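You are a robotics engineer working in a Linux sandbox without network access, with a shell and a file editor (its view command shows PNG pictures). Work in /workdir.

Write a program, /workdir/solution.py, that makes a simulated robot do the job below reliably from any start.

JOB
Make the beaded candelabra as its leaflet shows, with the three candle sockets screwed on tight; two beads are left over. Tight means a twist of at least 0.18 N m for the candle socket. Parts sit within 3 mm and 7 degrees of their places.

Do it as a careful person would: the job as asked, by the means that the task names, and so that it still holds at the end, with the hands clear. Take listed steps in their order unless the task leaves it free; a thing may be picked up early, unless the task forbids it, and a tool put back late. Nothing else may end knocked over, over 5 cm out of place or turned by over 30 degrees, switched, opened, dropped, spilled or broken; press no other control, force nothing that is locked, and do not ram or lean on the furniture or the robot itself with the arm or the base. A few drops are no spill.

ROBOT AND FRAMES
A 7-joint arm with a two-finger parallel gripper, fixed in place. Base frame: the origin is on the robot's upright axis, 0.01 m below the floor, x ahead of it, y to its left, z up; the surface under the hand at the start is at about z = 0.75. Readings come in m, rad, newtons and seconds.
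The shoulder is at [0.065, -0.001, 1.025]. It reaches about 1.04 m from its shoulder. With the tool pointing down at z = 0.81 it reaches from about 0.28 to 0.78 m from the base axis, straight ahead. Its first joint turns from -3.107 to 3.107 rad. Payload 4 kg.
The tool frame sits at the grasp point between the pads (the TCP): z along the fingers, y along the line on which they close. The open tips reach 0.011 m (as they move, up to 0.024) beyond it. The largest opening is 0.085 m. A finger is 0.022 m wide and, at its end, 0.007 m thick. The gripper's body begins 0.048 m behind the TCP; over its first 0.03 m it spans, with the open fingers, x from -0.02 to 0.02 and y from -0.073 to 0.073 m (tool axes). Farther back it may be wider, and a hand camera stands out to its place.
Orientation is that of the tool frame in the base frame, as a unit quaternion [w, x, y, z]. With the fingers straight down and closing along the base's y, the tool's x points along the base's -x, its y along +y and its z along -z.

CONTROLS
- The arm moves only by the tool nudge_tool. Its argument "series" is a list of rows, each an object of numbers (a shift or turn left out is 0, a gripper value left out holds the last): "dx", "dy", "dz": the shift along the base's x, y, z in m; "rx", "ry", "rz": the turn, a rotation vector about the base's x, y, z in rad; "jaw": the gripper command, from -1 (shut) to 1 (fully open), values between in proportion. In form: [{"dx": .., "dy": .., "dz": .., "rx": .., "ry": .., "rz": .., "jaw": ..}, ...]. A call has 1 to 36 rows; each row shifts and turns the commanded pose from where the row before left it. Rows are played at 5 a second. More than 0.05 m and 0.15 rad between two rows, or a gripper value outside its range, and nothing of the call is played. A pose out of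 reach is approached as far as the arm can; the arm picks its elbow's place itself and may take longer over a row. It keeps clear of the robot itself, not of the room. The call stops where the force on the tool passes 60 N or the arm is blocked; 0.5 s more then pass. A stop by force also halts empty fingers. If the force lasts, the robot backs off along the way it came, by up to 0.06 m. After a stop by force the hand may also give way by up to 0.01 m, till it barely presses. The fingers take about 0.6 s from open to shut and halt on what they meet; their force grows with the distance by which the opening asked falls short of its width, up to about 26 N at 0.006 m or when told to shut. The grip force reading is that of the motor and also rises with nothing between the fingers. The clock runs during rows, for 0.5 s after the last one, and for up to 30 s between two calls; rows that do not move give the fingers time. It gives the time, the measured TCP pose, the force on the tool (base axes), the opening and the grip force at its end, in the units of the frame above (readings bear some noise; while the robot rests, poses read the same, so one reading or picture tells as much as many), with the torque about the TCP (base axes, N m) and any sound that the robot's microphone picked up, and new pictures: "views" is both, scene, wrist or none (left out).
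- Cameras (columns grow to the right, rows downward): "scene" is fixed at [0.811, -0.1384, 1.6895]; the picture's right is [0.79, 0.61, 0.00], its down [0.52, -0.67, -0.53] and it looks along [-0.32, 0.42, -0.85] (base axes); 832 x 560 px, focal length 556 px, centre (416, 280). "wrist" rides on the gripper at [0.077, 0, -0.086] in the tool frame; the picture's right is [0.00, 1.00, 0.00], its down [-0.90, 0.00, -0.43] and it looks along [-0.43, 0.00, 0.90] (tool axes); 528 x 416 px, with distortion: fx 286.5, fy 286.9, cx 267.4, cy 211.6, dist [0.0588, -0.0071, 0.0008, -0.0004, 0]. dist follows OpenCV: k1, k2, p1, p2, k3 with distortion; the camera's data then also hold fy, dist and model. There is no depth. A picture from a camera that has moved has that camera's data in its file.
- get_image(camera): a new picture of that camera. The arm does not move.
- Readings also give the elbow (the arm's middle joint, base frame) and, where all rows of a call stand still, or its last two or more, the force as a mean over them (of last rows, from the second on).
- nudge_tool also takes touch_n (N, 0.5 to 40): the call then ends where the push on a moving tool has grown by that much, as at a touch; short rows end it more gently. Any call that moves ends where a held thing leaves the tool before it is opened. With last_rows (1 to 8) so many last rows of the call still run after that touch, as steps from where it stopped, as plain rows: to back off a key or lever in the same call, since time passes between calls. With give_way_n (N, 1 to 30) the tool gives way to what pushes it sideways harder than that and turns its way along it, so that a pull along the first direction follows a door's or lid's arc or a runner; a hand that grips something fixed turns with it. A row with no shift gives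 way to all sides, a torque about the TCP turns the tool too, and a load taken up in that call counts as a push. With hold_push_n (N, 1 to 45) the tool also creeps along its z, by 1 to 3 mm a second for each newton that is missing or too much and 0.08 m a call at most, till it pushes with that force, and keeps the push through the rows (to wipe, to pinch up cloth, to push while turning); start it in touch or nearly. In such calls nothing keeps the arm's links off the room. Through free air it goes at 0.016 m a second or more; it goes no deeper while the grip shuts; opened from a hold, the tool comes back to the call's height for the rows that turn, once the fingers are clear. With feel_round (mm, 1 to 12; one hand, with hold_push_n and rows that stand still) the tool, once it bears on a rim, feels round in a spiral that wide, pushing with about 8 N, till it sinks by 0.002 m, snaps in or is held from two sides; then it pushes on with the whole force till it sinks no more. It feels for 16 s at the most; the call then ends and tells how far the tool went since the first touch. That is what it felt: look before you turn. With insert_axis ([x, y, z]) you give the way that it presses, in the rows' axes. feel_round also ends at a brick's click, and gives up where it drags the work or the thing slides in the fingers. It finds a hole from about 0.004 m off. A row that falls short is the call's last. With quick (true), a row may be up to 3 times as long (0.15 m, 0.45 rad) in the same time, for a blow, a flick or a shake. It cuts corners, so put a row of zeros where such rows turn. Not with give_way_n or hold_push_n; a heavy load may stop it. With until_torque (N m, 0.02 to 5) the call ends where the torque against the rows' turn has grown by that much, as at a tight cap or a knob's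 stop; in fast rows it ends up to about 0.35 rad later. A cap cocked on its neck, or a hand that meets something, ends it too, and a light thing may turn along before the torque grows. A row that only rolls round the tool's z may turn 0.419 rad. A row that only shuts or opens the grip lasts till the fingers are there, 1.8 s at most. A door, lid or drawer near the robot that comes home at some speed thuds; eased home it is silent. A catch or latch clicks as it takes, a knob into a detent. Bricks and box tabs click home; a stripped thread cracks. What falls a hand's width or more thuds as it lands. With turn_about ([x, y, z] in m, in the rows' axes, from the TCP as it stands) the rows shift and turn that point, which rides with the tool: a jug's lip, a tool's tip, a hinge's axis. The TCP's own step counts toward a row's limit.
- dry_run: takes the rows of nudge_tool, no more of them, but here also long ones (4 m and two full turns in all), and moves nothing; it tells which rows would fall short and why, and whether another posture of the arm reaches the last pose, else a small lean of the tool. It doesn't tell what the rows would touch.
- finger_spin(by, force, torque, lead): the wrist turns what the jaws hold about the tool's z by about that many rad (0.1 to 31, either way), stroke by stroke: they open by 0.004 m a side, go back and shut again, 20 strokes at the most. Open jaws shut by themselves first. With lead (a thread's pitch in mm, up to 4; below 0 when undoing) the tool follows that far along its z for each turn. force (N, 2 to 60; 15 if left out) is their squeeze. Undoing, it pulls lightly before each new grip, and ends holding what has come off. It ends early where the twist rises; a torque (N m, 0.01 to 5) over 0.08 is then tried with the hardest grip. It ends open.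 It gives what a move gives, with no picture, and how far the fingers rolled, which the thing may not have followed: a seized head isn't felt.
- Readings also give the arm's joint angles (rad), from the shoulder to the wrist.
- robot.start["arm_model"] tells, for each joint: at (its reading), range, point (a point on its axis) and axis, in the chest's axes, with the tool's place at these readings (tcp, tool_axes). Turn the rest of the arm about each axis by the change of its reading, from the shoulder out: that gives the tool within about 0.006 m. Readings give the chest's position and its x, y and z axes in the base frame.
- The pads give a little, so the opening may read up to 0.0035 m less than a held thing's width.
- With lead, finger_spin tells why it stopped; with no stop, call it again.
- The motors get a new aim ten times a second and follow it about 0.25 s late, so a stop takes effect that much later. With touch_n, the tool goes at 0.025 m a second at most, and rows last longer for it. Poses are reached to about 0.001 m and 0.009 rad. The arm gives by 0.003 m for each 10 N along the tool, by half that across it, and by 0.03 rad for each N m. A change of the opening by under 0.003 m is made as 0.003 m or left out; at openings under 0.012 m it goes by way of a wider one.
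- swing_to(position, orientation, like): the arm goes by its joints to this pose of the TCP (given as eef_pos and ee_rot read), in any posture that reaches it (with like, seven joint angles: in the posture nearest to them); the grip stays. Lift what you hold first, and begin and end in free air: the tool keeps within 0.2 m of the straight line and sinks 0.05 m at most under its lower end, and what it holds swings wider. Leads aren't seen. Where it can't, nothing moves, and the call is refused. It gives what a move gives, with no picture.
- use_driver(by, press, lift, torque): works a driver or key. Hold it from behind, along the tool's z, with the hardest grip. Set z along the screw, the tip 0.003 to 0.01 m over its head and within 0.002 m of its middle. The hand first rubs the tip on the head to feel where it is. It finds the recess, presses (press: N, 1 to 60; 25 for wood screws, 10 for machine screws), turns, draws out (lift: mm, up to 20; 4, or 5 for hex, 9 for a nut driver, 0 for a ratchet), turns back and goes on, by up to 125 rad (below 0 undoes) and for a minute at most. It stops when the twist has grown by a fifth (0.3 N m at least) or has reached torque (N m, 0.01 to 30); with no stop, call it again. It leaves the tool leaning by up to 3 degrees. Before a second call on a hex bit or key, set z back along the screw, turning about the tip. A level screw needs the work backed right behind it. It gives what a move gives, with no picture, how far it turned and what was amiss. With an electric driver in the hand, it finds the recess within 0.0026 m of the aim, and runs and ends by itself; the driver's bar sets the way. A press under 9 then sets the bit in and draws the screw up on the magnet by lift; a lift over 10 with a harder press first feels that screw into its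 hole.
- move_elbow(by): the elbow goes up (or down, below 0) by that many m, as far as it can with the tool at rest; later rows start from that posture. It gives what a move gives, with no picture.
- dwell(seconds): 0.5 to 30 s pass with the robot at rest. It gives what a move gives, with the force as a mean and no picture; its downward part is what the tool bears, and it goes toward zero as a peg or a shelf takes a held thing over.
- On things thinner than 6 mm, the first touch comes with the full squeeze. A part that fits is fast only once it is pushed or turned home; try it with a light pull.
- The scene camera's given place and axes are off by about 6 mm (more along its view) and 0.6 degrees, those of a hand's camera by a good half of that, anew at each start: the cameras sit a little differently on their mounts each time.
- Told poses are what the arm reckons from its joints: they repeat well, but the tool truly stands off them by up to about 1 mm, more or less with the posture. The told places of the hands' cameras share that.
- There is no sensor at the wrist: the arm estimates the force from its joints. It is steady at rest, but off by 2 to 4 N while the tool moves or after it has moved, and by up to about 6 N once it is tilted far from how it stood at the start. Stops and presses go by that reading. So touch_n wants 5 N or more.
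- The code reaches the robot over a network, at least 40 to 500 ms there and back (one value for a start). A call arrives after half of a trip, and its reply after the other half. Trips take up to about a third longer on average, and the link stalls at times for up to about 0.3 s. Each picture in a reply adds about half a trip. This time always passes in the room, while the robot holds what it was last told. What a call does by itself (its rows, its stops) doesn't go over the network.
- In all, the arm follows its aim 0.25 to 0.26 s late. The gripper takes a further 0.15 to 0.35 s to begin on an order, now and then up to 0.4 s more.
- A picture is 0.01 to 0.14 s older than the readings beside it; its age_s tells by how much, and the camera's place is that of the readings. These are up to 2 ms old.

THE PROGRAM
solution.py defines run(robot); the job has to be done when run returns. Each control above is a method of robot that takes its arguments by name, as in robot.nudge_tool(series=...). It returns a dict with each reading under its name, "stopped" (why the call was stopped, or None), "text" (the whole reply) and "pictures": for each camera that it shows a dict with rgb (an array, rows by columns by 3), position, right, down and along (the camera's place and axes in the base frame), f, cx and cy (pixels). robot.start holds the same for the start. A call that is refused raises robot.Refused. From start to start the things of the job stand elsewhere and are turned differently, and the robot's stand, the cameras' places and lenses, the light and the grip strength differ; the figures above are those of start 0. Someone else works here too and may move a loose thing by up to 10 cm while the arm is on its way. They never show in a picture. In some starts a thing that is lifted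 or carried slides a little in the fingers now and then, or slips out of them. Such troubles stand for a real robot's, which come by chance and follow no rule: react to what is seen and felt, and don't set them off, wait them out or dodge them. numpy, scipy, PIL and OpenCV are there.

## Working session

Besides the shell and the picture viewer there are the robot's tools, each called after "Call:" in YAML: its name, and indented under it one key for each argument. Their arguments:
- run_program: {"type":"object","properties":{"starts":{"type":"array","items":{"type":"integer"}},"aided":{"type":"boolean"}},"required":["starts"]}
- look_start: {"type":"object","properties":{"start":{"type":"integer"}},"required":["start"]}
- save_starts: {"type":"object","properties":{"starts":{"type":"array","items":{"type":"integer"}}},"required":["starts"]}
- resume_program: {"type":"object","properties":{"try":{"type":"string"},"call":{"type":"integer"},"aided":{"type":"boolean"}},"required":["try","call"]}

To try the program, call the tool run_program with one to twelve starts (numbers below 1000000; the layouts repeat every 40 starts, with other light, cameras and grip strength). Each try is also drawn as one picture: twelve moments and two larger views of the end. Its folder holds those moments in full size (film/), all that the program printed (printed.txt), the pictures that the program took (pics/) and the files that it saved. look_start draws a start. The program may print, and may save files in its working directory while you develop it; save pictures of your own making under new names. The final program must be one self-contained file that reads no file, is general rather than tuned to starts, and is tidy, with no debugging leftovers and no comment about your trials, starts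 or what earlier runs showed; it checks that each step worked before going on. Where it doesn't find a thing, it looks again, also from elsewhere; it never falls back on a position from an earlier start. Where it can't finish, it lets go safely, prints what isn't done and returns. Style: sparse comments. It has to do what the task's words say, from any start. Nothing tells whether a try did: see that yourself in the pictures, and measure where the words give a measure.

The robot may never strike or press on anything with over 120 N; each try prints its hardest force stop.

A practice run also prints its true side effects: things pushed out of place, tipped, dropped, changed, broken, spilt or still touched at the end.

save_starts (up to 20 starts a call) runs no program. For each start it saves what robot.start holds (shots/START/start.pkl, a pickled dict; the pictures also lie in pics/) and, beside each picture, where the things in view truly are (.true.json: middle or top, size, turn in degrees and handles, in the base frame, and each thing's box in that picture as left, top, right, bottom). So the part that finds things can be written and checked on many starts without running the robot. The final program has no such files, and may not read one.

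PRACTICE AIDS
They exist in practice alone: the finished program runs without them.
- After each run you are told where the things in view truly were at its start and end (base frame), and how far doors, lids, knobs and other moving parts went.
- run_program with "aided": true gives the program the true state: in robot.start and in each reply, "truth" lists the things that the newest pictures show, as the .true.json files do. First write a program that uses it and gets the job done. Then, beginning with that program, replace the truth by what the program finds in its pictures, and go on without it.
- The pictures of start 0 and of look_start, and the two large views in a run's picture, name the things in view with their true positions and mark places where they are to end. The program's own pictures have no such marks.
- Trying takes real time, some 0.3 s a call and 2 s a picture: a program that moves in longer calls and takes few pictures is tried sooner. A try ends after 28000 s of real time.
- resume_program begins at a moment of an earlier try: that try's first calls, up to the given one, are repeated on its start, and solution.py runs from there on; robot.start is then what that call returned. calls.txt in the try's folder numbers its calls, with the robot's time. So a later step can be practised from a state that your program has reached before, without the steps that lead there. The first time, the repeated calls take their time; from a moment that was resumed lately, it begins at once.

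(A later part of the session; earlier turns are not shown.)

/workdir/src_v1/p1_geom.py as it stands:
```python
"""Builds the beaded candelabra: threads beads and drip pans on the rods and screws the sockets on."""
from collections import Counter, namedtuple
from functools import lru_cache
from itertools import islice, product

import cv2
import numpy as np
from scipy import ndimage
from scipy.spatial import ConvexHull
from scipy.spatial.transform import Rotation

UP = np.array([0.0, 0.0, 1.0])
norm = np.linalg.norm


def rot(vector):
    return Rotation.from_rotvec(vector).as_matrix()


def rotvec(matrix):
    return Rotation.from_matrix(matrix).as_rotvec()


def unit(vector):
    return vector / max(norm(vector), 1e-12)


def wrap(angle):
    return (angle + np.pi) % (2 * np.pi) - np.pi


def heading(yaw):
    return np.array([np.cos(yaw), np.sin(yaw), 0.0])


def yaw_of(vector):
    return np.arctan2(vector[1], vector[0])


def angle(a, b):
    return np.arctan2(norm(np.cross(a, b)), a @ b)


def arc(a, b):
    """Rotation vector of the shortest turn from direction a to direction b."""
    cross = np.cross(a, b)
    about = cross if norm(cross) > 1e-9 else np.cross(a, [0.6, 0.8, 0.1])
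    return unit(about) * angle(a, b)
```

```bash
cd /workdir && cat src/p6_plan.py src/p1_geom.py
```

```text
# ---------------------------------------------------------------- planning

CAMERA = np.array([0.077, 0.0, -0.086])
HAND = [box((-0.02, 0.02), (-0.04, 0.04), (-0.048, -0.08)), lathe([(40, -78), (42, -340)], count=12),
        box((-0.06, -0.03), (-0.022, 0.022), (-0.085, -0.14)), box((0.03, 0.09), (-0.048, 0.048), (-0.135, -0.17)),
        box((-0.015, 0.015), (-0.015, 0.015), (-0.026, 0.002)) @ rot([0, -0.444, 0]).T + CAMERA]
MAX_LEAN, HOVER, AIR, SKIM, CRUISE = 0.98, 0.06, 0.022, 0.014, 0.23

# rest: the part's pose after setting it down for a better grip, or None if this grip can thread it
Grip = namedtuple("Grip", "tool width opening room rest", defaults=[None])


def surface(piece, spacing):
    spots = []
    for a, b, c in piece[ConvexHull(piece).simplices]:
        count = int(max(norm(a - b), norm(b - c), norm(c - a)) / spacing) + 1
        i, j = np.triu_indices(count + 1)
        spots.append(a + np.outer(i / count, b - a) + np.outer(1 - j / count, c - a))
    spots = np.vstack(spots)
    return np.vstack([piece, spots[np.unique(np.round(spots / spacing), axis=0, return_index=True)[1]]])


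@lru_cache(maxsize=None)
def hand_skin(width_mm):
    """Points on the hand in the tool frame, and the gap that each needs."""
    points = np.vstack([surface(piece, 0.006) for piece in finger_pieces(width_mm / 1000)]
                       + [surface(piece, 0.012) for piece in HAND])
    return points, np.clip(-0.08 * points[:, 2], 0, 0.008)


@lru_cache(maxsize=None)
def skin(shape):
    return np.vstack([surface(piece, 0.004) for piece in shape.pieces])


def cells(points):
    """Indices of the points in a height map of 4 mm cells round the robot."""
    return tuple(np.moveaxis(np.clip(points[..., :2] / 0.004 + 400, 0, 799).astype(int), -1, 0))


def standing(part):
    return tilt(part) < 0.01


class Space:
    """What stands on the table, and where the hand can go among it."""

    def __init__(self, arm, mat):
        self.arm, self.mat = arm, mat
        self.furniture, self.base, self.threaded, self.loose = [], None, [], []

    def floor(self):
        levels = (TABLE, self.mat), (BOARD, self.mat), (FOOT, self.base)
        return [Body(shape, None, frame.pos, frame.rot) for shape, frame in levels if frame]

    def candelabra(self):
        return [self.base] + [self.base.carry(part) for part in self.threaded] if self.base else []

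    def things(self, without=None):
        return self.furniture + self.candelabra() + [part for part in self.loose if part is not without]

    def clearance(self, tool, width, bodies):
        points, gaps = hand_skin(round(width * 1000))
        points, least = tool.world(points), 0.05
        for body in bodies:
            near = np.sum((points - body.pos) ** 2, axis=1) < (body.shape.radius + body.shape.height + 0.05) ** 2
            if near.any():
                least = min(least, np.min(body.distance(points[near]) - gaps[near]))
        return least

    def within_reach(self, tool):
        """The nearest pose along the arm's line that the arm can take, or None."""
        out = heading(self.arm.joints(tool)[0])
        poses = (shifted(tool, step * out) for step in sorted(np.arange(-0.2, 0.11, 0.01), key=abs))
        return next((moved for moved in poses if self.arm.reaches(moved)), None)

    def route(self, target, width):
        """A free path for the empty hand, from over the present pose to over the target."""
        start, bodies = self.arm.aim, self.floor() + self.things()
        far = norm((target.pos - start.pos)[:2]) > 0.15
        for height in self.mat.pos[2] + np.arange(CRUISE if far else 0.05, 0.42, 0.03):
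            ends = [shifted(end, max(height - end.pos[2], 0) * UP) for end in (start, target)]
            across = self.arm.sweep(*(self.within_reach(end) or end for end in ends), 30)
            if all(self.clearance(tool, width, bodies) > AIR for tool in across):
                return across
        raise Trouble("there is no free way for the hand")

    def relief(self):
        """The lowest safe height over each spot of the table, for three widths of margin."""
        heights = np.full((800, 800), self.mat.pos[2])
        for body in self.things():
            points = body.world(skin(body.shape))
            np.maximum.at(heights, cells(points), points[:, 2])
        return np.array([cv2.dilate(heights + SKIM, cv2.getStructuringElement(cv2.MORPH_ELLIPSE, (size, size)))
                         for size in (5, 7, 9)])

    def haul(self, target, held):
        """A path for a held part that stays low over the mat and away from the table's edge."""
        relief, turns = self.relief(), self.arm.sweep(self.arm.aim, target, 50)
        hand = hand_skin(round(self.arm.width * 1000))[0]
        points = np.vstack([hand[hand[:, 2] > -0.24], held.world(skin(held.shape)[::3])]) - held.pos
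        clouds = np.array([points @ tool.rot.T for tool in turns])
        swung = np.array([tool.world(held.pos) for tool in turns])
        line, phase = np.linspace(swung[0], swung[-1], 50), np.linspace(0, np.pi, 50)[:, None]
        side = np.cross(UP, line[-1] - line[0])
        margin = np.minimum(np.sin(phase) * norm(side) / 0.08, 2).astype(int)
        options = []
        for track in [swung] + [line + side * (bow * np.sin(phase) + wave * np.sin(2 * phase))
                                for bow, wave in product(np.linspace(-0.6, 0.6, 13), np.linspace(-0.24, 0.24, 5))]:
            track = track * [1, 1, 0]
            needed = np.max(relief[(margin, *cells(clouds + track[:, None]))] - clouds[..., 2], axis=1)
            track[:, 2] = ndimage.grey_closing(ndimage.maximum_filter(needed, 3), 5)
            path = [pose(place - tool.rot @ held.pos, tool.rot) for place, tool in zip(track, turns)]
            way = np.vstack([line[0], track, line[-1]])
            _, y, height = self.mat.local(way).T
            over_things = relief[0][cells(way)] > self.mat.pos[2] + SKIM + 0.025
            risk = height * (1 + over_things + ((y - 0.05) / 0.11) ** 2)
            cost = (risk[1:] + risk[:-1]) @ norm(np.diff(way, axis=0), axis=1)
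            options.append((cost + 2 * sum(self.arm.strain(tool) ** 2 for tool in path[2::5]), path))
        return min(options, key=lambda option: option[0])[1] + [target]

    def outlook(self, point, ray, asides=(0,)):
        """A pose from which the camera sees the point closely, as nearly along the ray as can be."""
        options = []
        for yaw, pitch, distance, aside in product(np.arange(16) * np.pi / 8, (-0.5, -0.25, 0, 0.4, 0.7, 0.95),
                                                   (HOVER, 0.1, 0.15, 0.22), asides):
            rotation = downward(yaw_of(-ray) + yaw, pitch)
            tool = pose(point + rotation @ [aside, 0, -distance - 0.015], rotation)
            cost = angle(point - tool.world(CAMERA), ray) + 3 * distance + 0.1 * abs(pitch)
            options.append((cost, tool))
        bodies, screens = self.floor() + self.things(), self.furniture + self.candelabra()
        for _, tool in sorted(options, key=lambda option: option[0]):
            if self.arm.reaches(tool) and self.clearance(tool, self.arm.width, bodies) > 0.012:
                eye = tool.world(CAMERA)
                sight = np.linspace(point + 0.04 * unit(eye - point), eye, 30)
                if all(screen.distance(sight).min() > 0.008 for screen in screens):
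                    return tool
        raise Trouble("there is no place to look from")

    def grip_pose(self, part, across, pitch, width):
        """The tool closing along across, pitched about that line, as deep as the floor allows."""
        along = rot(pitch * across) @ unit(across * across[2] - UP)
        rotation = np.column_stack([np.cross(across, along), across, along])
        waist = part.world([0, 0, {PAN: np.copysign(0.005, part.axis[2]), SOCKET: 0.004}.get(part.shape, 0)])
        waist -= across * (across @ (waist - part.pos))
        rise = 0.006 * np.sin(pitch) ** 2 * UP if part.shape in (PAN, SAUCER) else 0
        tool = pose(waist + rise - {BARREL: 0.014}.get(part.shape, 0.011) * along, rotation)
        for _ in range(2):
            tool.pos -= along * max(0.002 - self.clearance(tool, width, self.floor()), 0) / -along[2]
        return tool if finger_reach(width) - tool.local(waist)[2] > 0.003 else None

    def room(self, tool, width, opening, part):
        """Clearance of the open hand at a grip and on its way there, or -1 if the arm can't do it."""
        way = [shifted(tool, -back * tool.axis) for back in (0, HOVER / 2, HOVER)]
        if not all(self.arm.reaches(stop) for stop in way) or self.clearance(tool, width, self.floor()) < 0.001:
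            return -1
        return min(self.clearance(stop, opening, self.things(part)) for stop in way)

    def grips(self, part, choices):
        """The grips that fit among the choices of (cost, closing line, pitch, width), best first."""
        found = []
        for cost, across, pitch, width in choices:
            tool = self.grip_pose(part, across, pitch, width)
            if tool is not None and angle(tool.axis, -UP) < MAX_LEAN:
                for play, penalty in ((0.016, 0), (0.009, 0.5)):
                    room = self.room(tool, width, width + play, part)
                    if room > 0.0015:
                        cost += penalty + 100 * max(0.012 - room, 0) + 0.03 * abs(abs(self.arm.joints(tool)[6]) - 1)
                        found.append((cost, Grip(tool, width, width + play, room)))
                        break
        return [grip for _, grip in sorted(found, key=lambda pair: pair[0])]

    def free_spots(self, part):
        points = plane(self.mat, np.arange(-0.32, 0.33, 0.02), np.arange(-0.12, 0.13, 0.02), 0.012).reshape(-1, 3)
        room = np.min([body.distance(points) for body in self.things(part)], 0)
        room = np.minimum(room, self.base.distance(points) - 0.015)
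        reach = norm((points - self.arm.shoulder)[:, :2], axis=1)
        cost = (4 * np.maximum(0.08 - room, 0) + np.maximum(abs(reach - 0.48) - 0.1, 0)
                + 0.2 * norm(points - part.pos, axis=1) + 0.3 * abs(self.mat.local(points)[:, 1]))
        spots = []
        for i in np.argsort(cost):
            if room[i] > 0.036 and all(norm(points[i] - spot) > 0.05 for spot in spots):
                spots.append(points[i])
        return spots[:6]

    def rests(self, part, grip, slope, spots):
        """Poses in which this grip can set the part down with its axis at this slope from upright."""
        held, across = grip.tool.relative(part), grip.tool.rot[:, 1]
        level = rot(arc(across, unit(across * [1, 1, 0]))) @ grip.tool.rot
        turned = [level @ rot([0, pitch, 0]) for pitch in sorted(np.arange(-2, 2, 0.02), key=abs)]
        turned = [r for r in turned if angle(r[:, 2], -UP) < (1.35 if part.shape is PAN else MAX_LEAN)]
        rotation = min(turned, key=lambda r: abs(angle(r @ held.axis, UP) - slope) + 0.05 * angle(r[:, 2], -UP))
        if abs(angle(rotation @ held.axis, UP) - slope) > 0.06:
            return
        for spot in spots:
            options = []
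            for yaw in np.arange(12) * np.pi / 6:
                rest = resting(part.shape, part.colour, spot, rotation @ held.axis, self.floor())
                rest.rot = rot(yaw * UP) @ rotation @ held.rot
                tool = rest.carry(part.relative(grip.tool))
                room = self.room(tool, grip.width, grip.opening, part)
                if room > 0.006:
                    options.append((0.003 * norm(self.arm.joints(tool)[[4, 6]]) - min(room, 0.025), rest))
            yield from (rest for _, rest in sorted(options, key=lambda option: option[0]))

    def plan(self, part, direct=True, staged=True):
        """A grip from above on a standing part, or else one that sets the part down better."""
        frame, width = rot(arc(UP, part.axis)), 2 * part.shape.radius
        start = yaw_of(part.axis) + np.pi / 2
        lines = [frame @ heading(start + yaw) for yaw in np.arange(24) * np.pi / 12]
        lines = [across for across in lines if abs(across[2]) < 0.55]
        if direct and standing(part):
            for grip in self.grips(part, [(0, across, 0, width) for across in lines]):
                return grip
        choices = []
        for across, pitch in product(lines, np.arange(-6, 7) * 0.16):
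            skew = angle(rot(pitch * across) @ unit(UP - across * across[2]), part.axis)
            choices.append((pitch ** 2 + skew ** 2 + 2 * abs(across[2]), across, pitch, width))
        if abs(part.axis[2]) < 0.5 and part.shape in (BARREL, SOCKET):
            choices += [(6 + pitch ** 2, end * part.axis, pitch, part.shape.height)
                        for end, pitch in product((-1, 1), np.arange(-6, 7) * 0.16)]
        grips, spots, flat = self.grips(part, choices), self.free_spots(part), part.shape in (PAN, SAUCER)
        for slope in (0, 0.25, 0.6, 1.2, 1.3) if flat else (0, np.pi / 2)[:staged + 1]:
            for grip in grips:
                for rest in islice(self.rests(part, grip, slope, spots), 24):
                    if flat or slope == 0 or self.can_stand(part, rest):
                        return grip._replace(rest=rest)
        return None

    def can_stand(self, part, rest):
        later = copy(self)
        later.loose = [other for other in self.loose if other is not part]
        return later.plan(rest, staged=False) is not None

    def gets_shut_in(self, part):
        """Whether a part is better moved now, before the candelabra grows in the hand's way."""
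        later = copy(self)
        later.threaded = SEATS[:max(i for i, seat in enumerate(SEATS) if seat.kind == part.kind)]
        later.loose = [part]
        then = later.plan(part)
        room = then.room if then else 0
        now = room < 0.01 and self.plan(part, direct=False)
        return bool(now) and now.room > room + 0.002

"""Builds the beaded candelabra: threads beads and drip pans on the rods and screws the sockets on."""
import re
from collections import Counter, namedtuple
from contextlib import suppress
from copy import copy
from functools import lru_cache
from itertools import islice, product

import cv2
import numpy as np
from scipy import ndimage
from scipy.spatial import ConvexHull
from scipy.spatial.transform import Rotation

UP = np.array([0.0, 0.0, 1.0])
norm = np.linalg.norm


def rot(vector):
    return Rotation.from_rotvec(vector).as_matrix()


def rotvec(matrix):
    return Rotation.from_matrix(matrix).as_rotvec()


def unit(vector):
    return vector / max(norm(vector), 1e-12)


def wrap(angle):
    return (angle + np.pi) % (2 * np.pi) - np.pi


def heading(yaw):
    return np.array([np.cos(yaw), np.sin(yaw), 0.0])


def yaw_of(vector):
    return np.arctan2(vector[1], vector[0])


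def angle(a, b):
    return np.arctan2(norm(np.cross(a, b)), a @ b)


def arc(a, b):
    """Rotation vector of the shortest turn from direction a to direction b."""
    cross = np.cross(a, b)
    about = cross if norm(cross) > 1e-9 else np.cross(a, [0.6, 0.8, 0.1])
    return unit(about) * angle(a, b)
```

```bash
cd /workdir && cat src/p2_model.py; cat mk.py exp4.py exp5.py sm.sh ed.py t12.py
```

```text
# ---------------------------------------------------------------- the kit

def lathe(profile, centre=(0, 0), count=48):
    """Points of a round body from its (radius, height) profile in mm."""
    angles = np.linspace(0, 2 * np.pi, count, endpoint=False)
    return np.array([[centre[0] + r * np.cos(a), centre[1] + r * np.sin(a), z]
                     for r, z in profile for a in angles]) / 1000


def box(x, y, z):
    return np.array([[a, b, c] for a in x for b in y for c in z])


def beyond(a, b):
    """Signed distance to a corner, from the signed distances to its two faces."""
    return np.hypot(np.maximum(a, 0), np.maximum(b, 0)) + np.minimum(np.maximum(a, b), 0)


class Shape:
    """Convex pieces, circles (radius, height, facing) round the holes, and the corner radius in plan."""

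    def __init__(self, name, pieces, holes=(), corner=1.0):
        self.name, self.pieces, self.holes, self.corner = name, pieces, holes, corner
        self.points = np.vstack(pieces)
        self.radius = norm(self.points[:, :2], axis=1).max()
        self.height = np.ptp(self.points[:, 2])
        self.bounds = [((piece.max(0) + piece.min(0)) / 2, np.ptp(piece, axis=0) / 2) for piece in pieces]

    def plan_distance(self, x, y, piece=0):
        middle, half = self.bounds[piece]
        corner = min(self.corner, *half[:2])
        return beyond(abs(x - middle[0]) - half[0] + corner, abs(y - middle[1]) - half[1] + corner) - corner

    def distance(self, x, y, z):
        return np.min([beyond(self.plan_distance(x, y, i), abs(z - middle[2]) - half[2])
                       for i, (middle, half) in enumerate(self.bounds)], 0)


def bead_shape(name, radius, height, end_radius):
    last = np.arccos(end_radius / radius)
    profile = [(radius * np.cos(a), height / 2 * np.sin(a) / np.sin(last)) for a in np.linspace(-last, last, 21)]
    return Shape(name, [lathe(profile)], [(4.5, height / 2, 1), (4.5, -height / 2, -1)])


BALL = bead_shape("ball", 17.9, 31, 9)
BARREL = bead_shape("barrel", 13.95, 38, 10)
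SAUCER = bead_shape("saucer", 21.9, 17, 11.8)
PAN = Shape("drip pan", [lathe([(10, -6), (25.8, -3.9), (27.25, 6)])], [(4.45, -1.2, 1), (4.45, -6, -1)])
SOCKET = Shape("socket", [lathe([(12.4, -18.5), (13.4, -17.5), (13.4, 16.5)]), lathe([(14.3, 16.5), (14.3, 18.5)])],
               [(4, -18.5, -1), (10.85, 18.5, 1)])
ROD_PITCH, ROD_TOPS, PLATE = 0.085, (0.125, 0.174, 0.125), 0.02
BASE = Shape("base", [np.vstack([lathe([(41.7, 0), (41.7, PLATE * 1000)], (x, 0)) for x in (-85, 85)])]
             + [lathe([(3.85, PLATE * 1000), (3.85, top * 1000 - 1.5), (2.7, top * 1000)], (85 * (i - 1), 0))
                for i, top in enumerate(ROD_TOPS)])
FOOT = Shape("foot", BASE.pieces[:1])
MAT_HALF, MAT_THICKNESS = np.array([0.366, 0.161]), 0.01
MAT = Shape("mat", [box((-1, 1), (-1, 1), (0,)) * np.r_[MAT_HALF, 0]], corner=0)
BOARD = Shape("board", [box((-0.371, 0.371), (-0.166, 0.166), (-0.1, 0))], corner=0)
TABLE = Shape("table", [box((-2, 2), (-2, 2), (-1, -MAT_THICKNESS))], corner=0)
TRAY = Shape("tray", [box((-0.12, 0.12), (-0.15, 0.15), (-MAT_THICKNESS, 0.075))], corner=0.024)
LEAFLET = Shape("leaflet", [box((-0.228, 0.228), (-0.002, 0.1), (0, 0.315))], corner=0)
LEAFLET_LEAN = 0.51

# the leaflet's steps in their order: rod, colour, shape
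STEPS = [(1, "purple", BARREL), (0, "teal", SAUCER), (2, "teal", SAUCER),
         (1, "cream", SAUCER), (0, "pink", BALL), (2, "pink", BALL),
         (1, "teal", BALL), (0, "cream", BARREL), (2, "cream", BARREL),
         (1, "pink", SAUCER), (1, "cream", BALL),
         (0, "gold", PAN), (0, "gold", SOCKET), (2, "gold", PAN), (2, "gold", SOCKET),
         (1, "gold", PAN), (1, "gold", SOCKET)]
FIRST_SEAT, RISE = 0.022, {SAUCER: 0.017, BALL: 0.0316, BARREL: 0.038, PAN: 0.0048, SOCKET: 0.037}
SPARE = [("orange", BALL), ("pink", BARREL)]


class Body:
    def __init__(self, shape, colour, pos, rotation=np.eye(3)):
        self.shape, self.colour = shape, colour
        self.pos, self.rot = np.array(pos, float), np.array(rotation, float)

    def __str__(self):
        return f"{self.colour} {self.shape.name}"

    @property
    def kind(self):
        return self.colour, self.shape

    @property
    def axis(self):
        return self.rot[:, 2]

    def copy(self):
        return Body(self.shape, self.colour, self.pos, self.rot)

    def world(self, points):
        return np.asarray(points) @ self.rot.T + self.pos

    def local(self, points):
        return (points - self.pos) @ self.rot

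    def distance(self, points):
        return self.shape.distance(*np.moveaxis(self.local(points), -1, 0))

    def plan_distance(self, points):
        return self.shape.plan_distance(*np.moveaxis(self.local(points), -1, 0)[:2])

    def carry(self, body):
        """A body given in this frame, in the base frame."""
        return Body(body.shape, body.colour, self.world(body.pos), self.rot @ body.rot)

    def relative(self, body):
        """A body given in the base frame, in this frame."""
        return Body(body.shape, body.colour, self.local(body.pos), self.rot.T @ body.rot)


def pose(pos, rotation):
    return Body(None, None, pos, rotation)


def shifted(body, shift):
    return Body(body.shape, body.colour, body.pos + shift, body.rot)


def seats():
    """Each step's part in its place, in the base's frame."""
    heights = [FIRST_SEAT] * 3
    for rod, colour, shape in STEPS:
        yield Body(shape, colour, [ROD_PITCH * (rod - 1), 0, heights[rod] + shape.height / 2])
        heights[rod] += RISE[shape]


SEATS = list(seats())


def finger_reach(width):
    """How far the finger tips stand beyond the TCP at this opening."""
    return np.sqrt(0.0572 ** 2 - (width / 2 - 0.0049) ** 2) - 0.0325


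def finger_pieces(width):
    tip, half = finger_reach(width), width / 2
    pad = np.vstack([box((-0.011, 0.011), (half, half + 0.0075), (tip,)),
                     box((-0.011, 0.011), (half, half + 0.015), (tip - 0.038,))])
    joint = box((-0.014, 0.014), (half + 0.002, half + 0.02), (tip - 0.036, tip - 0.05))
    outer = np.vstack([joint, box((-0.014, 0.014), (half + 0.02, half + 0.032), (tip - 0.05,)),
                       box((-0.014, 0.014), (0.04, 0.05 + 0.55 * half), (-0.075,))])
    inner = np.vstack([box((-0.02, 0.02), (half + 0.002, half + 0.014), (tip - 0.039,)),
                       box((-0.02, 0.02), (0.006, 0.02), (-0.075,))])
    return [piece * [1, side, 1] for side in (-1, 1) for piece in (pad, outer, inner)]

import sys,pickle,glob
keys=[tuple(pickle.load(open(f'shots/{s}/start.pkl','rb'))['eef_pos']) for s in sys.argv[3:]]
src=''.join(open(f).read() for f in sorted(glob.glob('src/p*.py'))+['dbg0.py','dbg1.py',sys.argv[2]])+f'\nSPECIAL={keys}\n'
for f in ('solution.py',f'sol{sys.argv[1]}.py'): open(f,'w').write(src)
import solution
main=run
def upset(job,part,slope):
    sp=job.space; views=[] if standing(part) else job.inspect(part)
    fr=rot(arc(UP,part.axis)); lines=[fr@heading(yaw_of(part.axis)+np.pi/2+y) for y in np.arange(12)*np.pi/6]
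    for g in sp.grips(part,[(p*p,a,p,2*part.shape.radius) for a in lines if abs(a[2])<.1 for p in (-.96,-.8,-.64,.64,.8,.96)]):
        rest=next(sp.rests(part,g,slope,sp.free_spots(part)),None)
        if rest and job.pick(part,g._replace(rest=rest),views): print('STRESS upset',part); return job.set_down(rest)
    print('STRESS could not upset',part)
def stress(robot):
    job=Job(robot); job.locate_mat(); job.survey(); sp=job.space; job.slips=1
    near=lambda k:min((p for p in sp.loose if p.kind==k),key=lambda p:abs(norm(p.pos[:2])-.55))
    for k,s in ((SPARE[1],1.57),(SPARE[0],1.57),(('gold',PAN),2.1),(('gold',SOCKET),3.14),(('teal',SAUCER),1.57)): upset(job,near(k),s)
    job.survey()
    def take(k):
        def f():
            if job.attempt: job.survey()
            p=max((p for p in sp.loose if p.kind==k),key=tilt); print('STRESS take',p,p.axis)
            for _ in range(8):
                p=job.handle(p)
                if job.held: job.set_down(job.origin); print('STRESS ok',p); return
        job.persist(f)
    for k in (('gold',PAN),('gold',SOCKET),('teal',SAUCER)): take(k)
    job.persist(job.restore_spares); print('STRESS restored'); job.survey(); job.stand_clear()
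def run(r):
    robot=Spy(r)
    try: (stress if tuple(r.start['eef_pos']) in SPECIAL else main)(robot)
    except Exception as e:
        import traceback; print(traceback.format_exc())
    finally: robot.save()
def run(r):
    robot=Spy(r); robot.cut=140; arm=Arm(robot)
    def q(tag): print('Q',tag,np.round(arm.reply['joint angles'],2),arm.reply['elbow'],arm.tool.pos)
    def swing(tool,like):
        try: arm.call("swing_to", position=tool.pos.tolist(), like=list(map(float,like)), orientation=np.roll(Rotation.from_matrix(tool.rot).as_quat(), 1).tolist())
        except Trouble as t: print('Q refused',t)
        arm.aim=arm.tool
    arm.rise_to(1.15)
    for J in ([1.0,.27,0,1.5,.1,1.3,0.],[1.2,.6,0,1.15,.1,1.2,0.],[.9,0.,0,2.,.1,.7,0.]):
      for how in ('elbow','swing','roll'):
        T=arm.tool_at(J); swing(T,J); q('home')
        for i in range(7):
            a=arm.aim; R=rot(.06*UP); t=pose(arm.shoulder+R@(a.pos-arm.shoulder),rot(-.4*UP)@a.rot)
            s=arm.follow(between(a,t,4))
            if s: q(s[:60])
            if s and s is not SHORT: break
        q('end')
        if how=='elbow': arm.call('move_elbow',by=.2)
        if how=='swing': swing(arm.tool,arm.joints(arm.tool))
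        if how=='roll': arm.follow(between(arm.aim,pose(arm.aim.pos,rot(.4*UP)@arm.aim.rot),4))
        q(how)
    robot.save()
for d in runs/$1*; do echo "== $d steps $(grep -c ===== $d/printed.txt)"; grep -nE "Trying again|Stopped:|is built|Error|real time|REFUSED|heard" $d/printed.txt | sed 's/ p=\[.*w=/ w=/' | cut -c1-${2:-150} | head -${3:-14}; done
def sub(f,*pairs):
    s=open(f).read()
    for a,b in zip(pairs[::2],pairs[1::2]):
        assert a in s,(f,a); s=s.replace(a,b)
    open(f,'w').write(s)
def span(f,a,b,new):
    s=open(f).read(); i=s.index(a); j=s.index(b,i) if b else len(s); open(f,'w').write(s[:i]+new+s[j:])
P1,P2,P3,P4,P5,P6,P7=['/workdir/src/'+n+'.py' for n in 'p1_geom p2_model p3_vision p4_arm p5_find p6_plan p7_job'.split()]
from t4 import *
def show(d,idx):
    L=pickle.load(open(d+'/log.pkl','rb')); R.start=L[0][2]; arm=Arm(R)
    for i in idx:
        n,k,l=L[i]; arm.take(l); rows=k.get('series',[]); tot=np.array([[r.get(a,0) for a in 'dx dy dz rx ry rz'.split()] for r in rows]).sum(0) if rows else ''
        print(i,n[:5],len(rows),np.round(tot,2) if rows else '',np.round(l['eef_pos'],3),arm.tool.axis.round(2),'q',np.round(l['joint angles'],2),'m',arm.joints(arm.tool).round(2),{a:b for a,b in l.items() if 'reach' in a or 'limit' in a or 'short' in a})
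if __name__=='__main__': show(sys.argv[1],eval(sys.argv[2]))
```

```bash
cd /workdir && cat src/p3_vision.py
```

```text
# ---------------------------------------------------------------- pictures

# hue range in degrees, and the saturations over which a colour sets in, once the mat is balanced to grey
COLOURS = {"teal": (155, 200, 0.2, 0.55), "purple": (255, 295, 0.14, 0.38), "pink": (320, 360, 0.14, 0.36),
           "orange": (15, 35, 0.4, 0.7), "gold": (24, 66, 0.26, 0.5), "gleam": (24, 75, 0.24, 0.46),
           "cream": (30, 70, 0.06, 0.14)}


def sample(image, px):
    px = np.asarray(px, np.float32)
    if px.ndim == 2:
        return sample(image, px[None])[0] if len(px) else np.zeros((0,) + image.shape[2:])
    return cv2.remap(image, px[..., 0], px[..., 1], cv2.INTER_LINEAR)


def fill_hull(mask, px, value=1):
    corners = cv2.convexHull(np.round(np.clip(px, -4000, 4000) * 16).astype(np.int32))
    cv2.fillConvexPoly(mask, corners, value, shift=4)


class Mount:
    """What is learnt about a camera: its offset from the told pose and its white balance."""

    def __init__(self):
        self.offset = np.zeros(6)
        self.gain = np.ones(3, np.float32)


class View:
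    def __init__(self, picture, mount, tool=None, width=None):
        self.rgb, self.mount, self.tool, self.width = picture["rgb"], mount, tool, width
        self.told_pos = np.array(picture["position"])
        self.told_rot = rot(rotvec(np.column_stack([picture[k] for k in ("right", "down", "along")])))
        self.focal = np.array([picture["f"], picture.get("fy", picture["f"])])
        self.centre = np.array([picture["cx"], picture["cy"]]) - 0.5
        self.dist = np.array(picture.get("dist", np.zeros(5)))
        self.jitter = np.zeros(6)
        self.refresh()

    def place(self):
        offset = self.mount.offset + self.jitter
        self.pos, self.rot = self.told_pos + self.told_rot @ offset[:3], self.told_rot @ rot(offset[3:])

    def refresh(self):
        self.place()
        image = cv2.GaussianBlur(self.rgb.astype(np.float32) * self.mount.gain, (0, 0), 0.6)
        self.hsv = cv2.cvtColor(image, cv2.COLOR_RGB2HSV)
        self.image = image @ np.float32([[0.33, 1.2, 0.6], [0.33, -1.2, 0.6], [0.33, 0, -1.2]])
        self.tints = {}
        self.hide([])

    def project(self, points):
        local = (points - self.pos) @ self.rot
        x, y = np.moveaxis(local[..., :2] / np.maximum(local[..., 2:], 1e-3), -1, 0)
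        k1, k2, p1, p2, k3 = self.dist
        r2 = np.minimum(x * x + y * y, 2.0)
        scale = 1 + r2 * (k1 + r2 * (k2 + r2 * k3)) + np.clip(2 * p1 * y + 2 * p2 * x, -0.1, 0.1)
        return np.stack([x * scale + p2 * r2, y * scale + p1 * r2], -1) * self.focal + self.centre

    def tint(self, colour):
        """How surely each pixel has this colour, from 0 to 1."""
        if colour not in self.tints:
            low, high, pale, rich = COLOURS[colour]
            hue, saturation, value = np.moveaxis(self.hsv, -1, 0)
            if colour == "gleam":
                saturation = saturation * np.interp(self.rgb.max(2), (130, 210), (1, 3))
            if colour == "cream":
                saturation = np.minimum(saturation, 0.42 - saturation)
            tint = np.clip((saturation - pale) / (rich - pale), 0, 1) * (hue >= low) * (hue <= high) * (value > 18)
            if colour == "gleam":
                tint = np.maximum(tint, np.interp(self.rgb.min(2), (200, 220), (0, 0.5)))
            self.tints[colour] = tint.astype(np.float32)
        return self.tints[colour]

    def hide(self, bodies):
        """Leaves the fingers and these bodies out of all measurements."""
        pieces = [body.world(piece) for body in bodies for piece in body.shape.pieces]
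        if self.tool is not None:
            pieces += [self.tool.world(piece) for piece in finger_pieces(self.width)]
        free = np.ones(self.rgb.shape[:2], np.uint8)
        for piece in pieces:
            fill_hull(free, self.project(piece), 0)
        self.free = cv2.erode(free, np.ones((7, 7), np.uint8), borderValue=0).astype(np.float32)

    def sees(self, px):
        return sample(self.free, px) > 0.99


def outline(body, view, count=60):
    """Points on the body's silhouette, with their outward normals in the picture."""
    hulls = []
    for piece in body.shape.pieces:
        points = body.world(piece)
        flat = (points - view.pos) @ view.rot
        flat = (flat[:, :2] / np.maximum(flat[:, 2:], 1e-3) * view.focal).astype(np.float32)
        order = cv2.convexHull(flat, returnPoints=False)[:, 0]
        order = np.r_[order, order[0]]
        hulls.append((points[order], flat[order]))
    lengths = [np.r_[0, np.cumsum(norm(np.diff(flat, axis=0), axis=1))] for _, flat in hulls]
    spacing = np.clip(max(length[-1] for length in lengths) / count, 2, 5)
    spots, normals = [], []
    for (points, flat), length in zip(hulls, lengths):
        at = np.linspace(0, length[-1], int(np.clip(length[-1] / spacing, 8, 400)), endpoint=False)

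        def along(values, shift=0.0):
            return np.column_stack([np.interp((at + shift) % length[-1], length, v) for v in values.T])

        keep, here = np.ones(len(at), bool), along(flat)
        for _, other in hulls:
            if other is not flat:
                keep &= [cv2.pointPolygonTest(other, tuple(p), False) < 0 for p in here]
        tangent = view.project(along(points, 0.7)) - view.project(along(points, -0.7))
        spots.append(along(points)[keep])
        normals.append((tangent[:, ::-1] * [1, -1] / (norm(tangent, axis=1)[:, None] + 1e-9))[keep])
    return np.vstack(spots), np.vstack(normals)


def hole_outline(body, view):
    for radius, height, facing in body.shape.holes:
        if facing * unit(view.pos - body.pos) @ body.axis > 0.45:
            points = body.world(lathe([(radius, height)], count=20))
            px = view.project(points)
            tangent = np.roll(px, facing, 0) - np.roll(px, -facing, 0)
            return points, tangent[:, ::-1] * [1, -1] / (norm(tangent, axis=1)[:, None] + 1e-9)
    return np.zeros((0, 3)), np.zeros((0, 2))


OUTLINE, HOLE, ALL_EDGES = (outline,), (hole_outline,), (outline, hole_outline)


def find_edges(view, px, normals, reach, colour):
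    """Offset along each normal to the edge of a region of this colour (or of a dark one), and its weight."""
    steps = np.arange(-reach - 2.5, reach + 2.6, 0.5)
    line = px[:, None] + steps[:, None] * normals[:, None]
    side = (normals[:, ::-1] * [1, -1])[:, None]
    profile = sum(sample(view.image, line + k * side) for k in (-0.8, 0, 0.8)) / 3
    slope = np.gradient(profile, 0.5, axis=1)
    if colour in COLOURS:
        strength = norm(slope, axis=2)
        tints = view.tint("gleam" if colour == "gold" else colour)
        tint = (sample(tints, line + 0.8 * side) + sample(tints, line - 0.8 * side)) / 2
        inside, outside = np.maximum(tint[:, :-10], tint[:, 2:-8]), np.minimum(tint[:, 10:], tint[:, 8:-2])
        gate = np.clip(2 * (inside - outside), 0.03 * inside, 1)
    else:
        strength = np.maximum(slope[..., 0], 0)
        gate = np.clip(2 - norm(profile[:, 1:-9, 1:], axis=2) / 15, colour == "hole", 1)
    before, middle, after = strength[:, 4:-6], strength[:, 5:-5], strength[:, 6:-4]
    merit = np.sqrt(middle) * gate * (middle >= before) * (middle > after) * np.exp(-0.5 * (steps[5:-5] / reach) ** 2)
    best = np.arange(len(px)), merit.argmax(1)
    a, b, c = before[best], middle[best], after[best]
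    offset = steps[5:-5][best[1]] + np.clip(0.25 * (a - c) / np.minimum(a - 2 * b + c, -1e-6), -0.5, 0.5)
    return offset, np.clip((b - 2) / 8, 0, 1) * np.minimum(gate[best], 1) * (merit[best] > 0)


def observe(body, view, reach, edges):
    """Edge measurements of a body: points, pixel gradients, offsets in pixels and weights."""
    found = [(np.zeros((0, 3)), np.zeros((0, 3)), np.zeros(0), np.zeros(0))]
    for edge in edges:
        points, normals = edge(body, view)
        colour = body.colour if edge is outline else "hole"
        px = view.project(points)
        seen = view.sees(px)
        if seen.any():
            points, normals, px = points[seen], normals[seen], px[seen]
            gradient = ((view.project(points + 1e-4 * np.eye(3)[:, None]) - px) * normals).sum(2).T / 1e-4
            found.append((points, gradient) + find_edges(view, px, normals, reach, colour))
    return [np.concatenate(column) for column in zip(*found)]


def adjust(bodies, views, reaches, freedom, calibrate=False, edges=ALL_EDGES):
    """Fits body poses to the edges in the views, and with calibrate the camera mount as well.

    freedom holds the expected error of each pose: shift and turn in the base frame, as six deviations
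    or as a covariance matrix."""
    size = 6 * len(bodies)
    freedom = np.asarray(freedom, float)
    stiffness = np.linalg.inv(np.diag(freedom ** 2) if freedom.ndim == 1 else freedom)
    camera = np.r_[np.repeat([4e-3, 8e-3] if calibrate else [1e-7, 1e-7], 3),
                   np.tile(np.repeat([4e-4, 1e-3] if calibrate else [1e-7, 1e-7], 3), len(views))]
    prior = np.diag(np.r_[np.zeros(size), camera ** -2.0])
    prior[:size, :size] = np.kron(np.eye(len(bodies)), stiffness)
    moved = np.zeros(len(prior))
    if calibrate:
        moved[size:] = np.concatenate([views[0].mount.offset] + [view.jitter for view in views])
    for reach in reaches:
        blocks = []
        for j, view in enumerate(views):
            for i, body in enumerate(bodies):
                points, gradient, offset, weight = observe(body, view, reach, edges)
                if len(points):
                    own = np.hstack([gradient, np.cross(points - body.pos, gradient)])
                    eye = -np.hstack([gradient @ view.rot, np.cross(points - view.pos, gradient) @ view.rot])
                    index = np.r_[6 * i:6 * i + 6, size:size + 6, size + 6 * j + 6:size + 6 * j + 12]
                    blocks.append((index, np.hstack([own, eye, eye]), offset, weight))
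        step = np.zeros(len(prior))
        for scale in (reach, reach / 2, reach / 4, reach / 4):
            matrix, vector = prior.copy(), -prior @ moved
            for index, jacobian, offset, weight in blocks:
                trust = weight / (1 + ((offset - jacobian @ step[index]) / scale) ** 2) ** 2 / 0.7 ** 2
                matrix[np.ix_(index, index)] += (jacobian.T * trust) @ jacobian
                vector[index] += (jacobian.T * trust) @ offset
            step = np.linalg.solve(matrix, vector)
        moved += step
        for body, change in zip(bodies, step.reshape(-1, 6)):
            body.pos, body.rot = body.pos + change[:3], rot(change[3:]) @ body.rot
        if calibrate:
            views[0].mount.offset = moved[size:size + 6].copy()
            for view, jitter in zip(views, moved[size + 6:].reshape(-1, 6)):
                view.jitter = jitter.copy()
                view.place()


def support(body, views, slack=1.0, edges=ALL_EDGES):
    """The share of the body's visible edges that the pictures confirm."""
    found = [observe(body, view, 2 * slack + 1, edges)[2:] for view in views]
    offset, weight = (np.concatenate(column) for column in zip(*found))
    return np.sum(np.sqrt(weight) * np.exp(-0.5 * (offset / slack) ** 2)) / max(len(weight), 25)
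```

```bash
cd /workdir && cat src/p5_find.py; cat dbg0.py dbg1.py t4.py
```

```text
# ---------------------------------------------------------------- finding things

FIXED = 1e-6


def plane(frame, xs, ys, z=0.0):
    """Grid of points in a body's frame, indexed by x and y."""
    return frame.world(np.stack(np.broadcast_arrays(xs[:, None], ys[None], z), -1))


def brightness(view, points):
    """Log brightness at the points, and whether they are in sight."""
    px = view.project(points)
    return np.log(sample(view.image, px)[..., 0] + 12), view.sees(px)


def match_outline(shape, views, frame, xs, ys, yaws, pattern, contrast):
    """Best place for a level outline; pattern gives the expected shade by the distance from it, in cells."""
    cell = xs[1] - xs[0]
    middle, half = shape.bounds[0]
    points = plane(frame, xs, ys, middle[2] + half[2])
    field, count = 0, 0
    for view in views:
        light, seen = brightness(view, points)
        slope = np.array(np.gradient(ndimage.gaussian_filter(light, 0.8)))
        seen = ndimage.binary_erosion(seen, iterations=2)
        field, count = field + seen * slope / (norm(slope, axis=0) + contrast), count + seen
    field = field / np.maximum(count, 1)
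    sinks = -np.gradient(field[0], axis=0) - np.gradient(field[1], axis=1)
    reach = int(norm(half[:2]) / cell) + 5
    x, y = np.mgrid[-reach:reach + 1, -reach:reach + 1] * cell
    best = -1.0, None
    for yaw in yaws:
        c, s = np.cos(yaw), np.sin(yaw)
        template = pattern(shape.plan_distance(c * x + s * y, c * y - s * x) / cell)
        score = cv2.filter2D(sinks, -1, template, borderType=cv2.BORDER_CONSTANT)
        score /= norm(np.gradient(template), axis=0).sum()
        if score.max() > best[0]:
            i, j = np.unravel_index(score.argmax(), score.shape)
            best = score.max(), frame.carry(Body(shape, "dark", [xs[i], ys[j], 0], rot(yaw * UP)))
    return best


def dark_inside(cells):
    return np.tanh(cells) - 1


def bright_line(cells):
    return np.exp(-0.5 * cells ** 2)


def find_mat(views, height):
    grid = np.arange(-1.2, 1.2, 0.012)
    score, mat = match_outline(MAT, views, pose(height * UP, np.eye(3)), grid, grid, np.arange(0, np.pi, 0.04),
                               dark_inside, 0.06)
    if mat.pos @ mat.rot[:, 1] < 0:
        mat.rot = rot(np.pi * UP) @ mat.rot
    note("mat", score, mat.pos)
    return mat if score > 0.2 else None


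def find_base(views, mat, built):
    guess = match_outline(BASE, views, mat, np.arange(-0.36, 0.36, 0.003), np.arange(-0.2, 0.24, 0.003),
                          np.arange(-1.56, 1.57, 0.04), dark_inside, 0.02)[1]
    for view in views:
        view.hide([guess.carry(part) for part in built])
    trials = [guess.carry(Body(FOOT, "dark", [0, y, 0], rot(yaw * UP)))
              for y, yaw in product((-0.012, 0, 0.012), (-0.14, 0, 0.14))]
    for foot in trials:
        adjust([foot], views, [12, 8, 5, 3, 2], [0.01, 0.01, 0.0003, FIXED, FIXED, 0.1])
    foot = max(trials, key=lambda trial: support(trial, views))
    note("base", np.array([support(t, views) for t in trials]).round(2), mat.local(foot.pos))
    return Body(BASE, "dark", foot.pos, foot.rot) if support(foot, views) > 0.35 else None


def find_tray(views, mat):
    score, tray = match_outline(TRAY, views, mat, np.arange(0.38, 0.85, 0.002), np.arange(-0.25, 0.55, 0.002),
                                np.arange(-0.3, 0.31, 0.02), bright_line, 0.01)
    note("tray", score, mat.local(tray.pos), rotvec(mat.rot.T @ tray.rot))
    return tray if score > 0.08 else None


def find_leaflet(views, mat):
    """The leaning plane on which the print looks the same from all sides."""
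    cell = 0.003
    xs, heights = np.arange(-0.4, 0.4, cell), np.arange(0.01, 0.2, cell)

    def trial(y, yaw, blur):
        frame = mat.carry(Body(LEAFLET, None, [0, y, -MAT_THICKNESS], rot(yaw * UP) @ rot([-LEAFLET_LEAN, 0, 0])))
        points = plane(pose(frame.pos, frame.rot[:, [0, 2, 1]]), xs, heights)
        prints = []
        for light, seen in (brightness(view, points) for view in views):
            detail = cv2.GaussianBlur(light, (0, 0), blur) - cv2.GaussianBlur(light, (0, 0), 2 * blur)
            prints.append(np.tanh(detail / 0.08) * ndimage.minimum_filter(seen, int(6 * blur)))
        agreement = (np.sum(prints, 0) ** 2 - np.sum(np.square(prints), 0)).mean(1)
        return agreement.mean(), y, yaw, frame, agreement

    def search(ys, yaws, blur):
        return max((trial(y, yaw, blur) for y in ys for yaw in yaws), key=lambda found: found[0])

    _, y, yaw, _, _ = search(np.arange(0.15, 0.36, 0.015), np.arange(-0.4, 0.41, 0.08), 2.0)
    score, _, _, leaflet, agreement = search(y + np.arange(-4, 5) * 0.003, yaw + np.arange(-4, 5) * 0.015, 0.7)
    printed = np.minimum(ndimage.maximum_filter(agreement, 5), score)
    window = ndimage.gaussian_filter(ndimage.uniform_filter(printed, int(0.42 / cell), mode="constant"), 3)
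    leaflet.pos = leaflet.world([xs[window.argmax()], 0, 0])
    note("leaflet", score, mat.local(leaflet.pos), yaw_of(mat.rot.T @ leaflet.rot[:, 0]))
    return leaflet if score > 0.05 else None


def balance(views, mat):
    """Sets the camera's white balance so that the mat comes out grey."""
    points = plane(mat, np.linspace(-0.33, 0.33, 60), np.linspace(-0.13, 0.13, 24))
    colours = np.vstack([sample(view.rgb, view.project(points))[view.sees(view.project(points))] + 1.0
                         for view in views])
    views[0].mount.gain = 1 / np.median(colours / colours.mean(1, keepdims=True), 0).astype(np.float32)
    for view in views:
        view.refresh()


def ground(floor, points):
    """Height of the highest level surface under the points."""
    return np.max([(level.pos[2] + level.shape.points[:, 2].max()) * (level.plan_distance(points) < 0)
                   for level in floor], 0)


def tilt(body):
    return np.arccos(np.clip(body.axis[2], -1, 1))


def resting(shape, colour, place, axis, floor):
    body = Body(shape, colour, place, rot(arc(UP, axis)))
    body.pos[2] += ground(floor, body.pos) - body.world(shape.points)[:, 2].min()
    return body


def ball_axis(ball, views):
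    """The direction in which a ball shows its dark bore."""
    index = np.arange(400) + 0.5
    axes = np.column_stack([np.cos(2.4 * index), np.sin(2.4 * index), index / np.sqrt(400 ** 2 - index ** 2)])
    axes /= norm(axes, axis=1)[:, None]
    frames = Rotation.from_rotvec([arc(UP, axis) for axis in axes]).as_matrix()
    spots = np.einsum("aij,pj->api", frames, lathe([(2, 15), (7.5, 15.5)], count=8))
    total, count = 0, 0.5
    for view in views:
        for end in (-1, 1):
            light, seen = brightness(view, ball.pos + end * spots)
            seen = seen.all(1) & (end * axes @ unit(view.pos - ball.pos) > 0.4)
            total = total + seen * np.tanh((light[:, 8:] - light[:, :8]) / 0.4).mean(1)
            count = count + seen
    return axes[np.argmax(total / count)]


def hollowness(socket, views):
    """How much the socket's top looks like its cup, whose inside is redder than its rim."""
    total, count = 0.0, 0.05
    points = socket.world(lathe([(7, 18.5), (12, 18.5)], count=16))
    for view in views:
        px, facing = view.project(points), unit(view.pos - points[0]) @ socket.axis - 0.3
        if facing > 0 and view.sees(px).all():
            red, green, _ = sample(view.rgb, px).T + 8.0
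            inner, rim = np.median(np.log(red / green).reshape(2, -1), 1)
            total, count = total + facing * (inner - rim - 0.1), count + facing
    return total / count


def flipped(body):
    return Body(body.shape, body.colour, body.pos, body.rot * [1, -1, -1])


def attitudes(shape):
    lying = [heading(yaw) for yaw in np.arange(6) * np.pi / 6]
    leaning = [unit(UP + 0.4 * heading(yaw)) for yaw in np.arange(4) * np.pi / 2]
    return {BALL: [UP], SAUCER: [UP], BARREL: [UP] + lying, SOCKET: [UP] + lying, PAN: [UP] + leaning}[shape]


def refine(body, views, floor):
    """Fits a part's pose; one that can only be standing flat is set exactly upright."""
    adjust([body], views, [4, 2], [0.004, 0.004, 0.004, 0.15, 0.15, 0.15])
    if body.colour != "gold" and body.axis[2] < 0:
        body.rot = body.rot * [1, -1, -1]
    at_edge = any(-0.002 < level.plan_distance(body.pos) < body.shape.radius for level in floor)
    if tilt(body) < (0.06 if at_edge else 0.2):
        body.rot = np.eye(3)
        adjust([body], views, [3, 2], [0.004, 0.004, 0.002, FIXED, FIXED, FIXED])
    return body


def recognise(shape, colour, place, views, floor):
    """The pose of such a part near this place that agrees best with the views."""
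    scale = np.median([view.focal[0] / norm(view.pos - place) for view in views]) / 1000
    trials = [resting(shape, colour, place, axis, floor) for axis in attitudes(shape)]
    for body in trials:
        turn = FIXED if shape is BALL else 0.15
        adjust([body], views, [9 * scale, 5 * scale, 3 * scale], [0.01, 0.01, 0.004, turn, turn, 0.3], edges=OUTLINE)
    body = max(trials, key=lambda trial: support(trial, views, 1.2 * scale, OUTLINE))
    if shape is SOCKET:
        return refine(max(body, flipped(body), key=lambda trial: hollowness(trial, views)), views, floor)
    if shape is BALL:
        other = Body(shape, colour, body.pos, rot(arc(UP, ball_axis(body, views))))
    elif shape is PAN:
        other = flipped(body)
    else:
        return refine(body, views, floor)
    margin = support(refine(other, views, floor), views) - support(refine(body, views, floor), views)
    return other if margin > 0.08 else body


def find_parts(kit, views, mat, floor, fixtures, margin):
    """The loose parts on the mat and within a margin round it, at most as many of a kind as the kit holds."""
    cell = 0.003
    points = plane(mat, np.arange(-MAT_HALF[0] - margin, MAT_HALF[0] + margin, cell),
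                   np.arange(-MAT_HALF[1] - 0.06, MAT_HALF[1] + margin, cell))
    points[..., 2] = ground(floor, points) + 0.011
    pixels = [view.project(points) for view in views]
    seen = [view.sees(px) for view, px in zip(views, pixels)]
    open_floor = (np.min([fixture.distance(points) for fixture in fixtures], 0) > 0.005) & (sum(seen) > 1)
    apart = np.hypot(*np.mgrid[-14:15, -14:15]) * cell
    found = []
    for colour, shape in kit:
        share = sum(sample(view.tint(colour), px) * sight for view, px, sight in zip(views, pixels, seen))
        radius = max(shape.radius, 0.016)
        disc, ring = apart < radius, abs(apart - radius - 0.008) < 0.004
        response = cv2.filter2D(share / np.maximum(sum(seen), 2), -1, disc / disc.sum() - ring / ring.sum())
        peaks = (response == ndimage.maximum_filter(response, 9)) & (response > 0.2)
        for place in points[peaks & ndimage.binary_erosion(open_floor)]:
            body = recognise(shape, colour, place, [v for v in views if v.sees(v.project(place[None]))[0]], floor)
            found.append((support(body, views), body))
    parts, left = [], Counter(kit)
    for score, body in sorted(found, key=lambda pair: -pair[0]):
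        if all(norm(body.pos - part.pos) > max(body.shape.radius, part.shape.radius, 0.024) for part in parts):
            if 0.35 < score < 0.6 or (score > 0.35 and (tilt(body) > 0 or not left[body.colour, body.shape])): note("   ", body, score, mat.local(body.pos), body.axis, left[body.colour, body.shape])
            if score > 0.4 and left[body.colour, body.shape]:
                left[body.colour, body.shape] -= 1
                parts.append(body)
    return parts


def presence(part, view):
    """How much of the part's place shows its colour; 1 where the view can't tell."""
    px = view.project(part.world(0.7 * part.shape.points[::7]))
    if norm(view.pos - part.pos) > 0.3 or not view.sees(px).all():
        return 1.0
    return sample(view.tint("gleam" if part.colour == "gold" else part.colour), px).mean()


def seat_gap(seat, top, views):
    """How far above its seat such a part is seen on the rod, or None if it isn't there."""
    edges = HOLE if seat.shape is SOCKET else OUTLINE
    trials = [shifted(seat, gap * UP) for gap in np.arange(0, top - seat.pos[2] + seat.shape.height / 2, 0.005)]
    for part in trials:
        adjust([part], views, [4, 2], [1e-4, 1e-4, 0.003, FIXED, FIXED, FIXED], edges=edges)
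    scores = [support(part, views, 1.5, edges) for part in trials]
    note("gap", seat, max(scores), (trials[np.argmax(scores)].pos - seat.pos) * 1000)
    return trials[np.argmax(scores)].pos[2] - seat.pos[2] if max(scores) > 0.5 else None


def sits_true(held, view):
    """Whether a part still lies in the fingers as it was taken."""
    part = view.tool.carry(held)
    aside = unit(np.cross(part.pos - view.pos, view.tool.rot[:, 1]))
    freedom = np.diag(np.repeat([1e-4, 0.05], 3) ** 2)
    freedom[:3, :3] += 0.003 ** 2 * np.outer(aside, aside)
    adjust([part], [view], [5, 3, 2], freedom)
    now = view.tool.relative(part)
    note("in hand", (now.pos - held.pos) * 1000, angle(now.axis, held.axis), support(part, [view], 1.5))
    return norm(now.pos - held.pos) < 0.0015 and angle(now.axis, held.axis) < 0.11 and support(part, [view], 1.5) > 0.35



import time, pickle
np.set_printoptions(suppress=True, precision=3, linewidth=200, legacy="1.25")
class Spy:
    def __init__(s, robot):
        s.r = robot; s.start = robot.start; s.Refused = robot.Refused; s.log = [('start', {}, robot.start)]; s.n = 0; s.t0 = time.time()
    def __getattr__(s, name):
        def f(**k):
            t = time.time(); s.n += 1
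            try: l = getattr(s.r, name)(**k)
            except s.Refused as e:
                s.log.append((name, k, str(e))); print(f'  #{s.n} {name} REFUSED {e}'); raise
            s.log.append((name, k, l))
            skip = ('stopped', 'text', 't', 'eef_pos', 'ee_rot', 'force', 'ft_torque', 'grip_width', 'gripper_force', 'joint angles', 'elbow', 'chest position', 'chest axes', 'truth', 'pictures', "joints allow a turn about the tool's z of", 'mean force', 'taken')
            ex = {a: b for a, b in l.items() if a not in skip and not a.startswith('stopped')}
            o = {a: b for a, b in k.items() if a not in ('series', 'position', 'orientation', 'like')}
            print(f"  #{s.n} {name[:5]} {len(k.get('series', ()))} {o or ''} t={l.get('t')} p={l.get('eef_pos')} F={l.get('force')} w={l.get('grip_width')} {(l['stopped'] or '')[:s.cut]} {ex or ''} real={time.time() - t:.1f}")
            return l
        return f
    cut = 70
    def save(s):
        pickle.dump(s.log, open('log.pkl', 'wb')); print('real time', round(time.time() - s.t0)); print(' ' * 3000)
def note(*a):
    print(*[round(float(x),3) if isinstance(x,(float,np.floating)) else x for x in a])
from dev import *
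import dev
class R: pass
def world(d,n=12):
    st,V=load(d); R.start=st; job=Job(R); job.arm.mount=V[0].mount
    job.space=Space(job.arm,find_mat([View(st['pictures']['scene'],Mount()),V[0]],.75))
    k=2 if norm(V[1].tool.pos-V[0].tool.pos)<.01 else 1
    job.tour=lambda r:V[k:k+n] if r==0 else []; job.sight_rods=lambda:0
    job.survey(); return job
```

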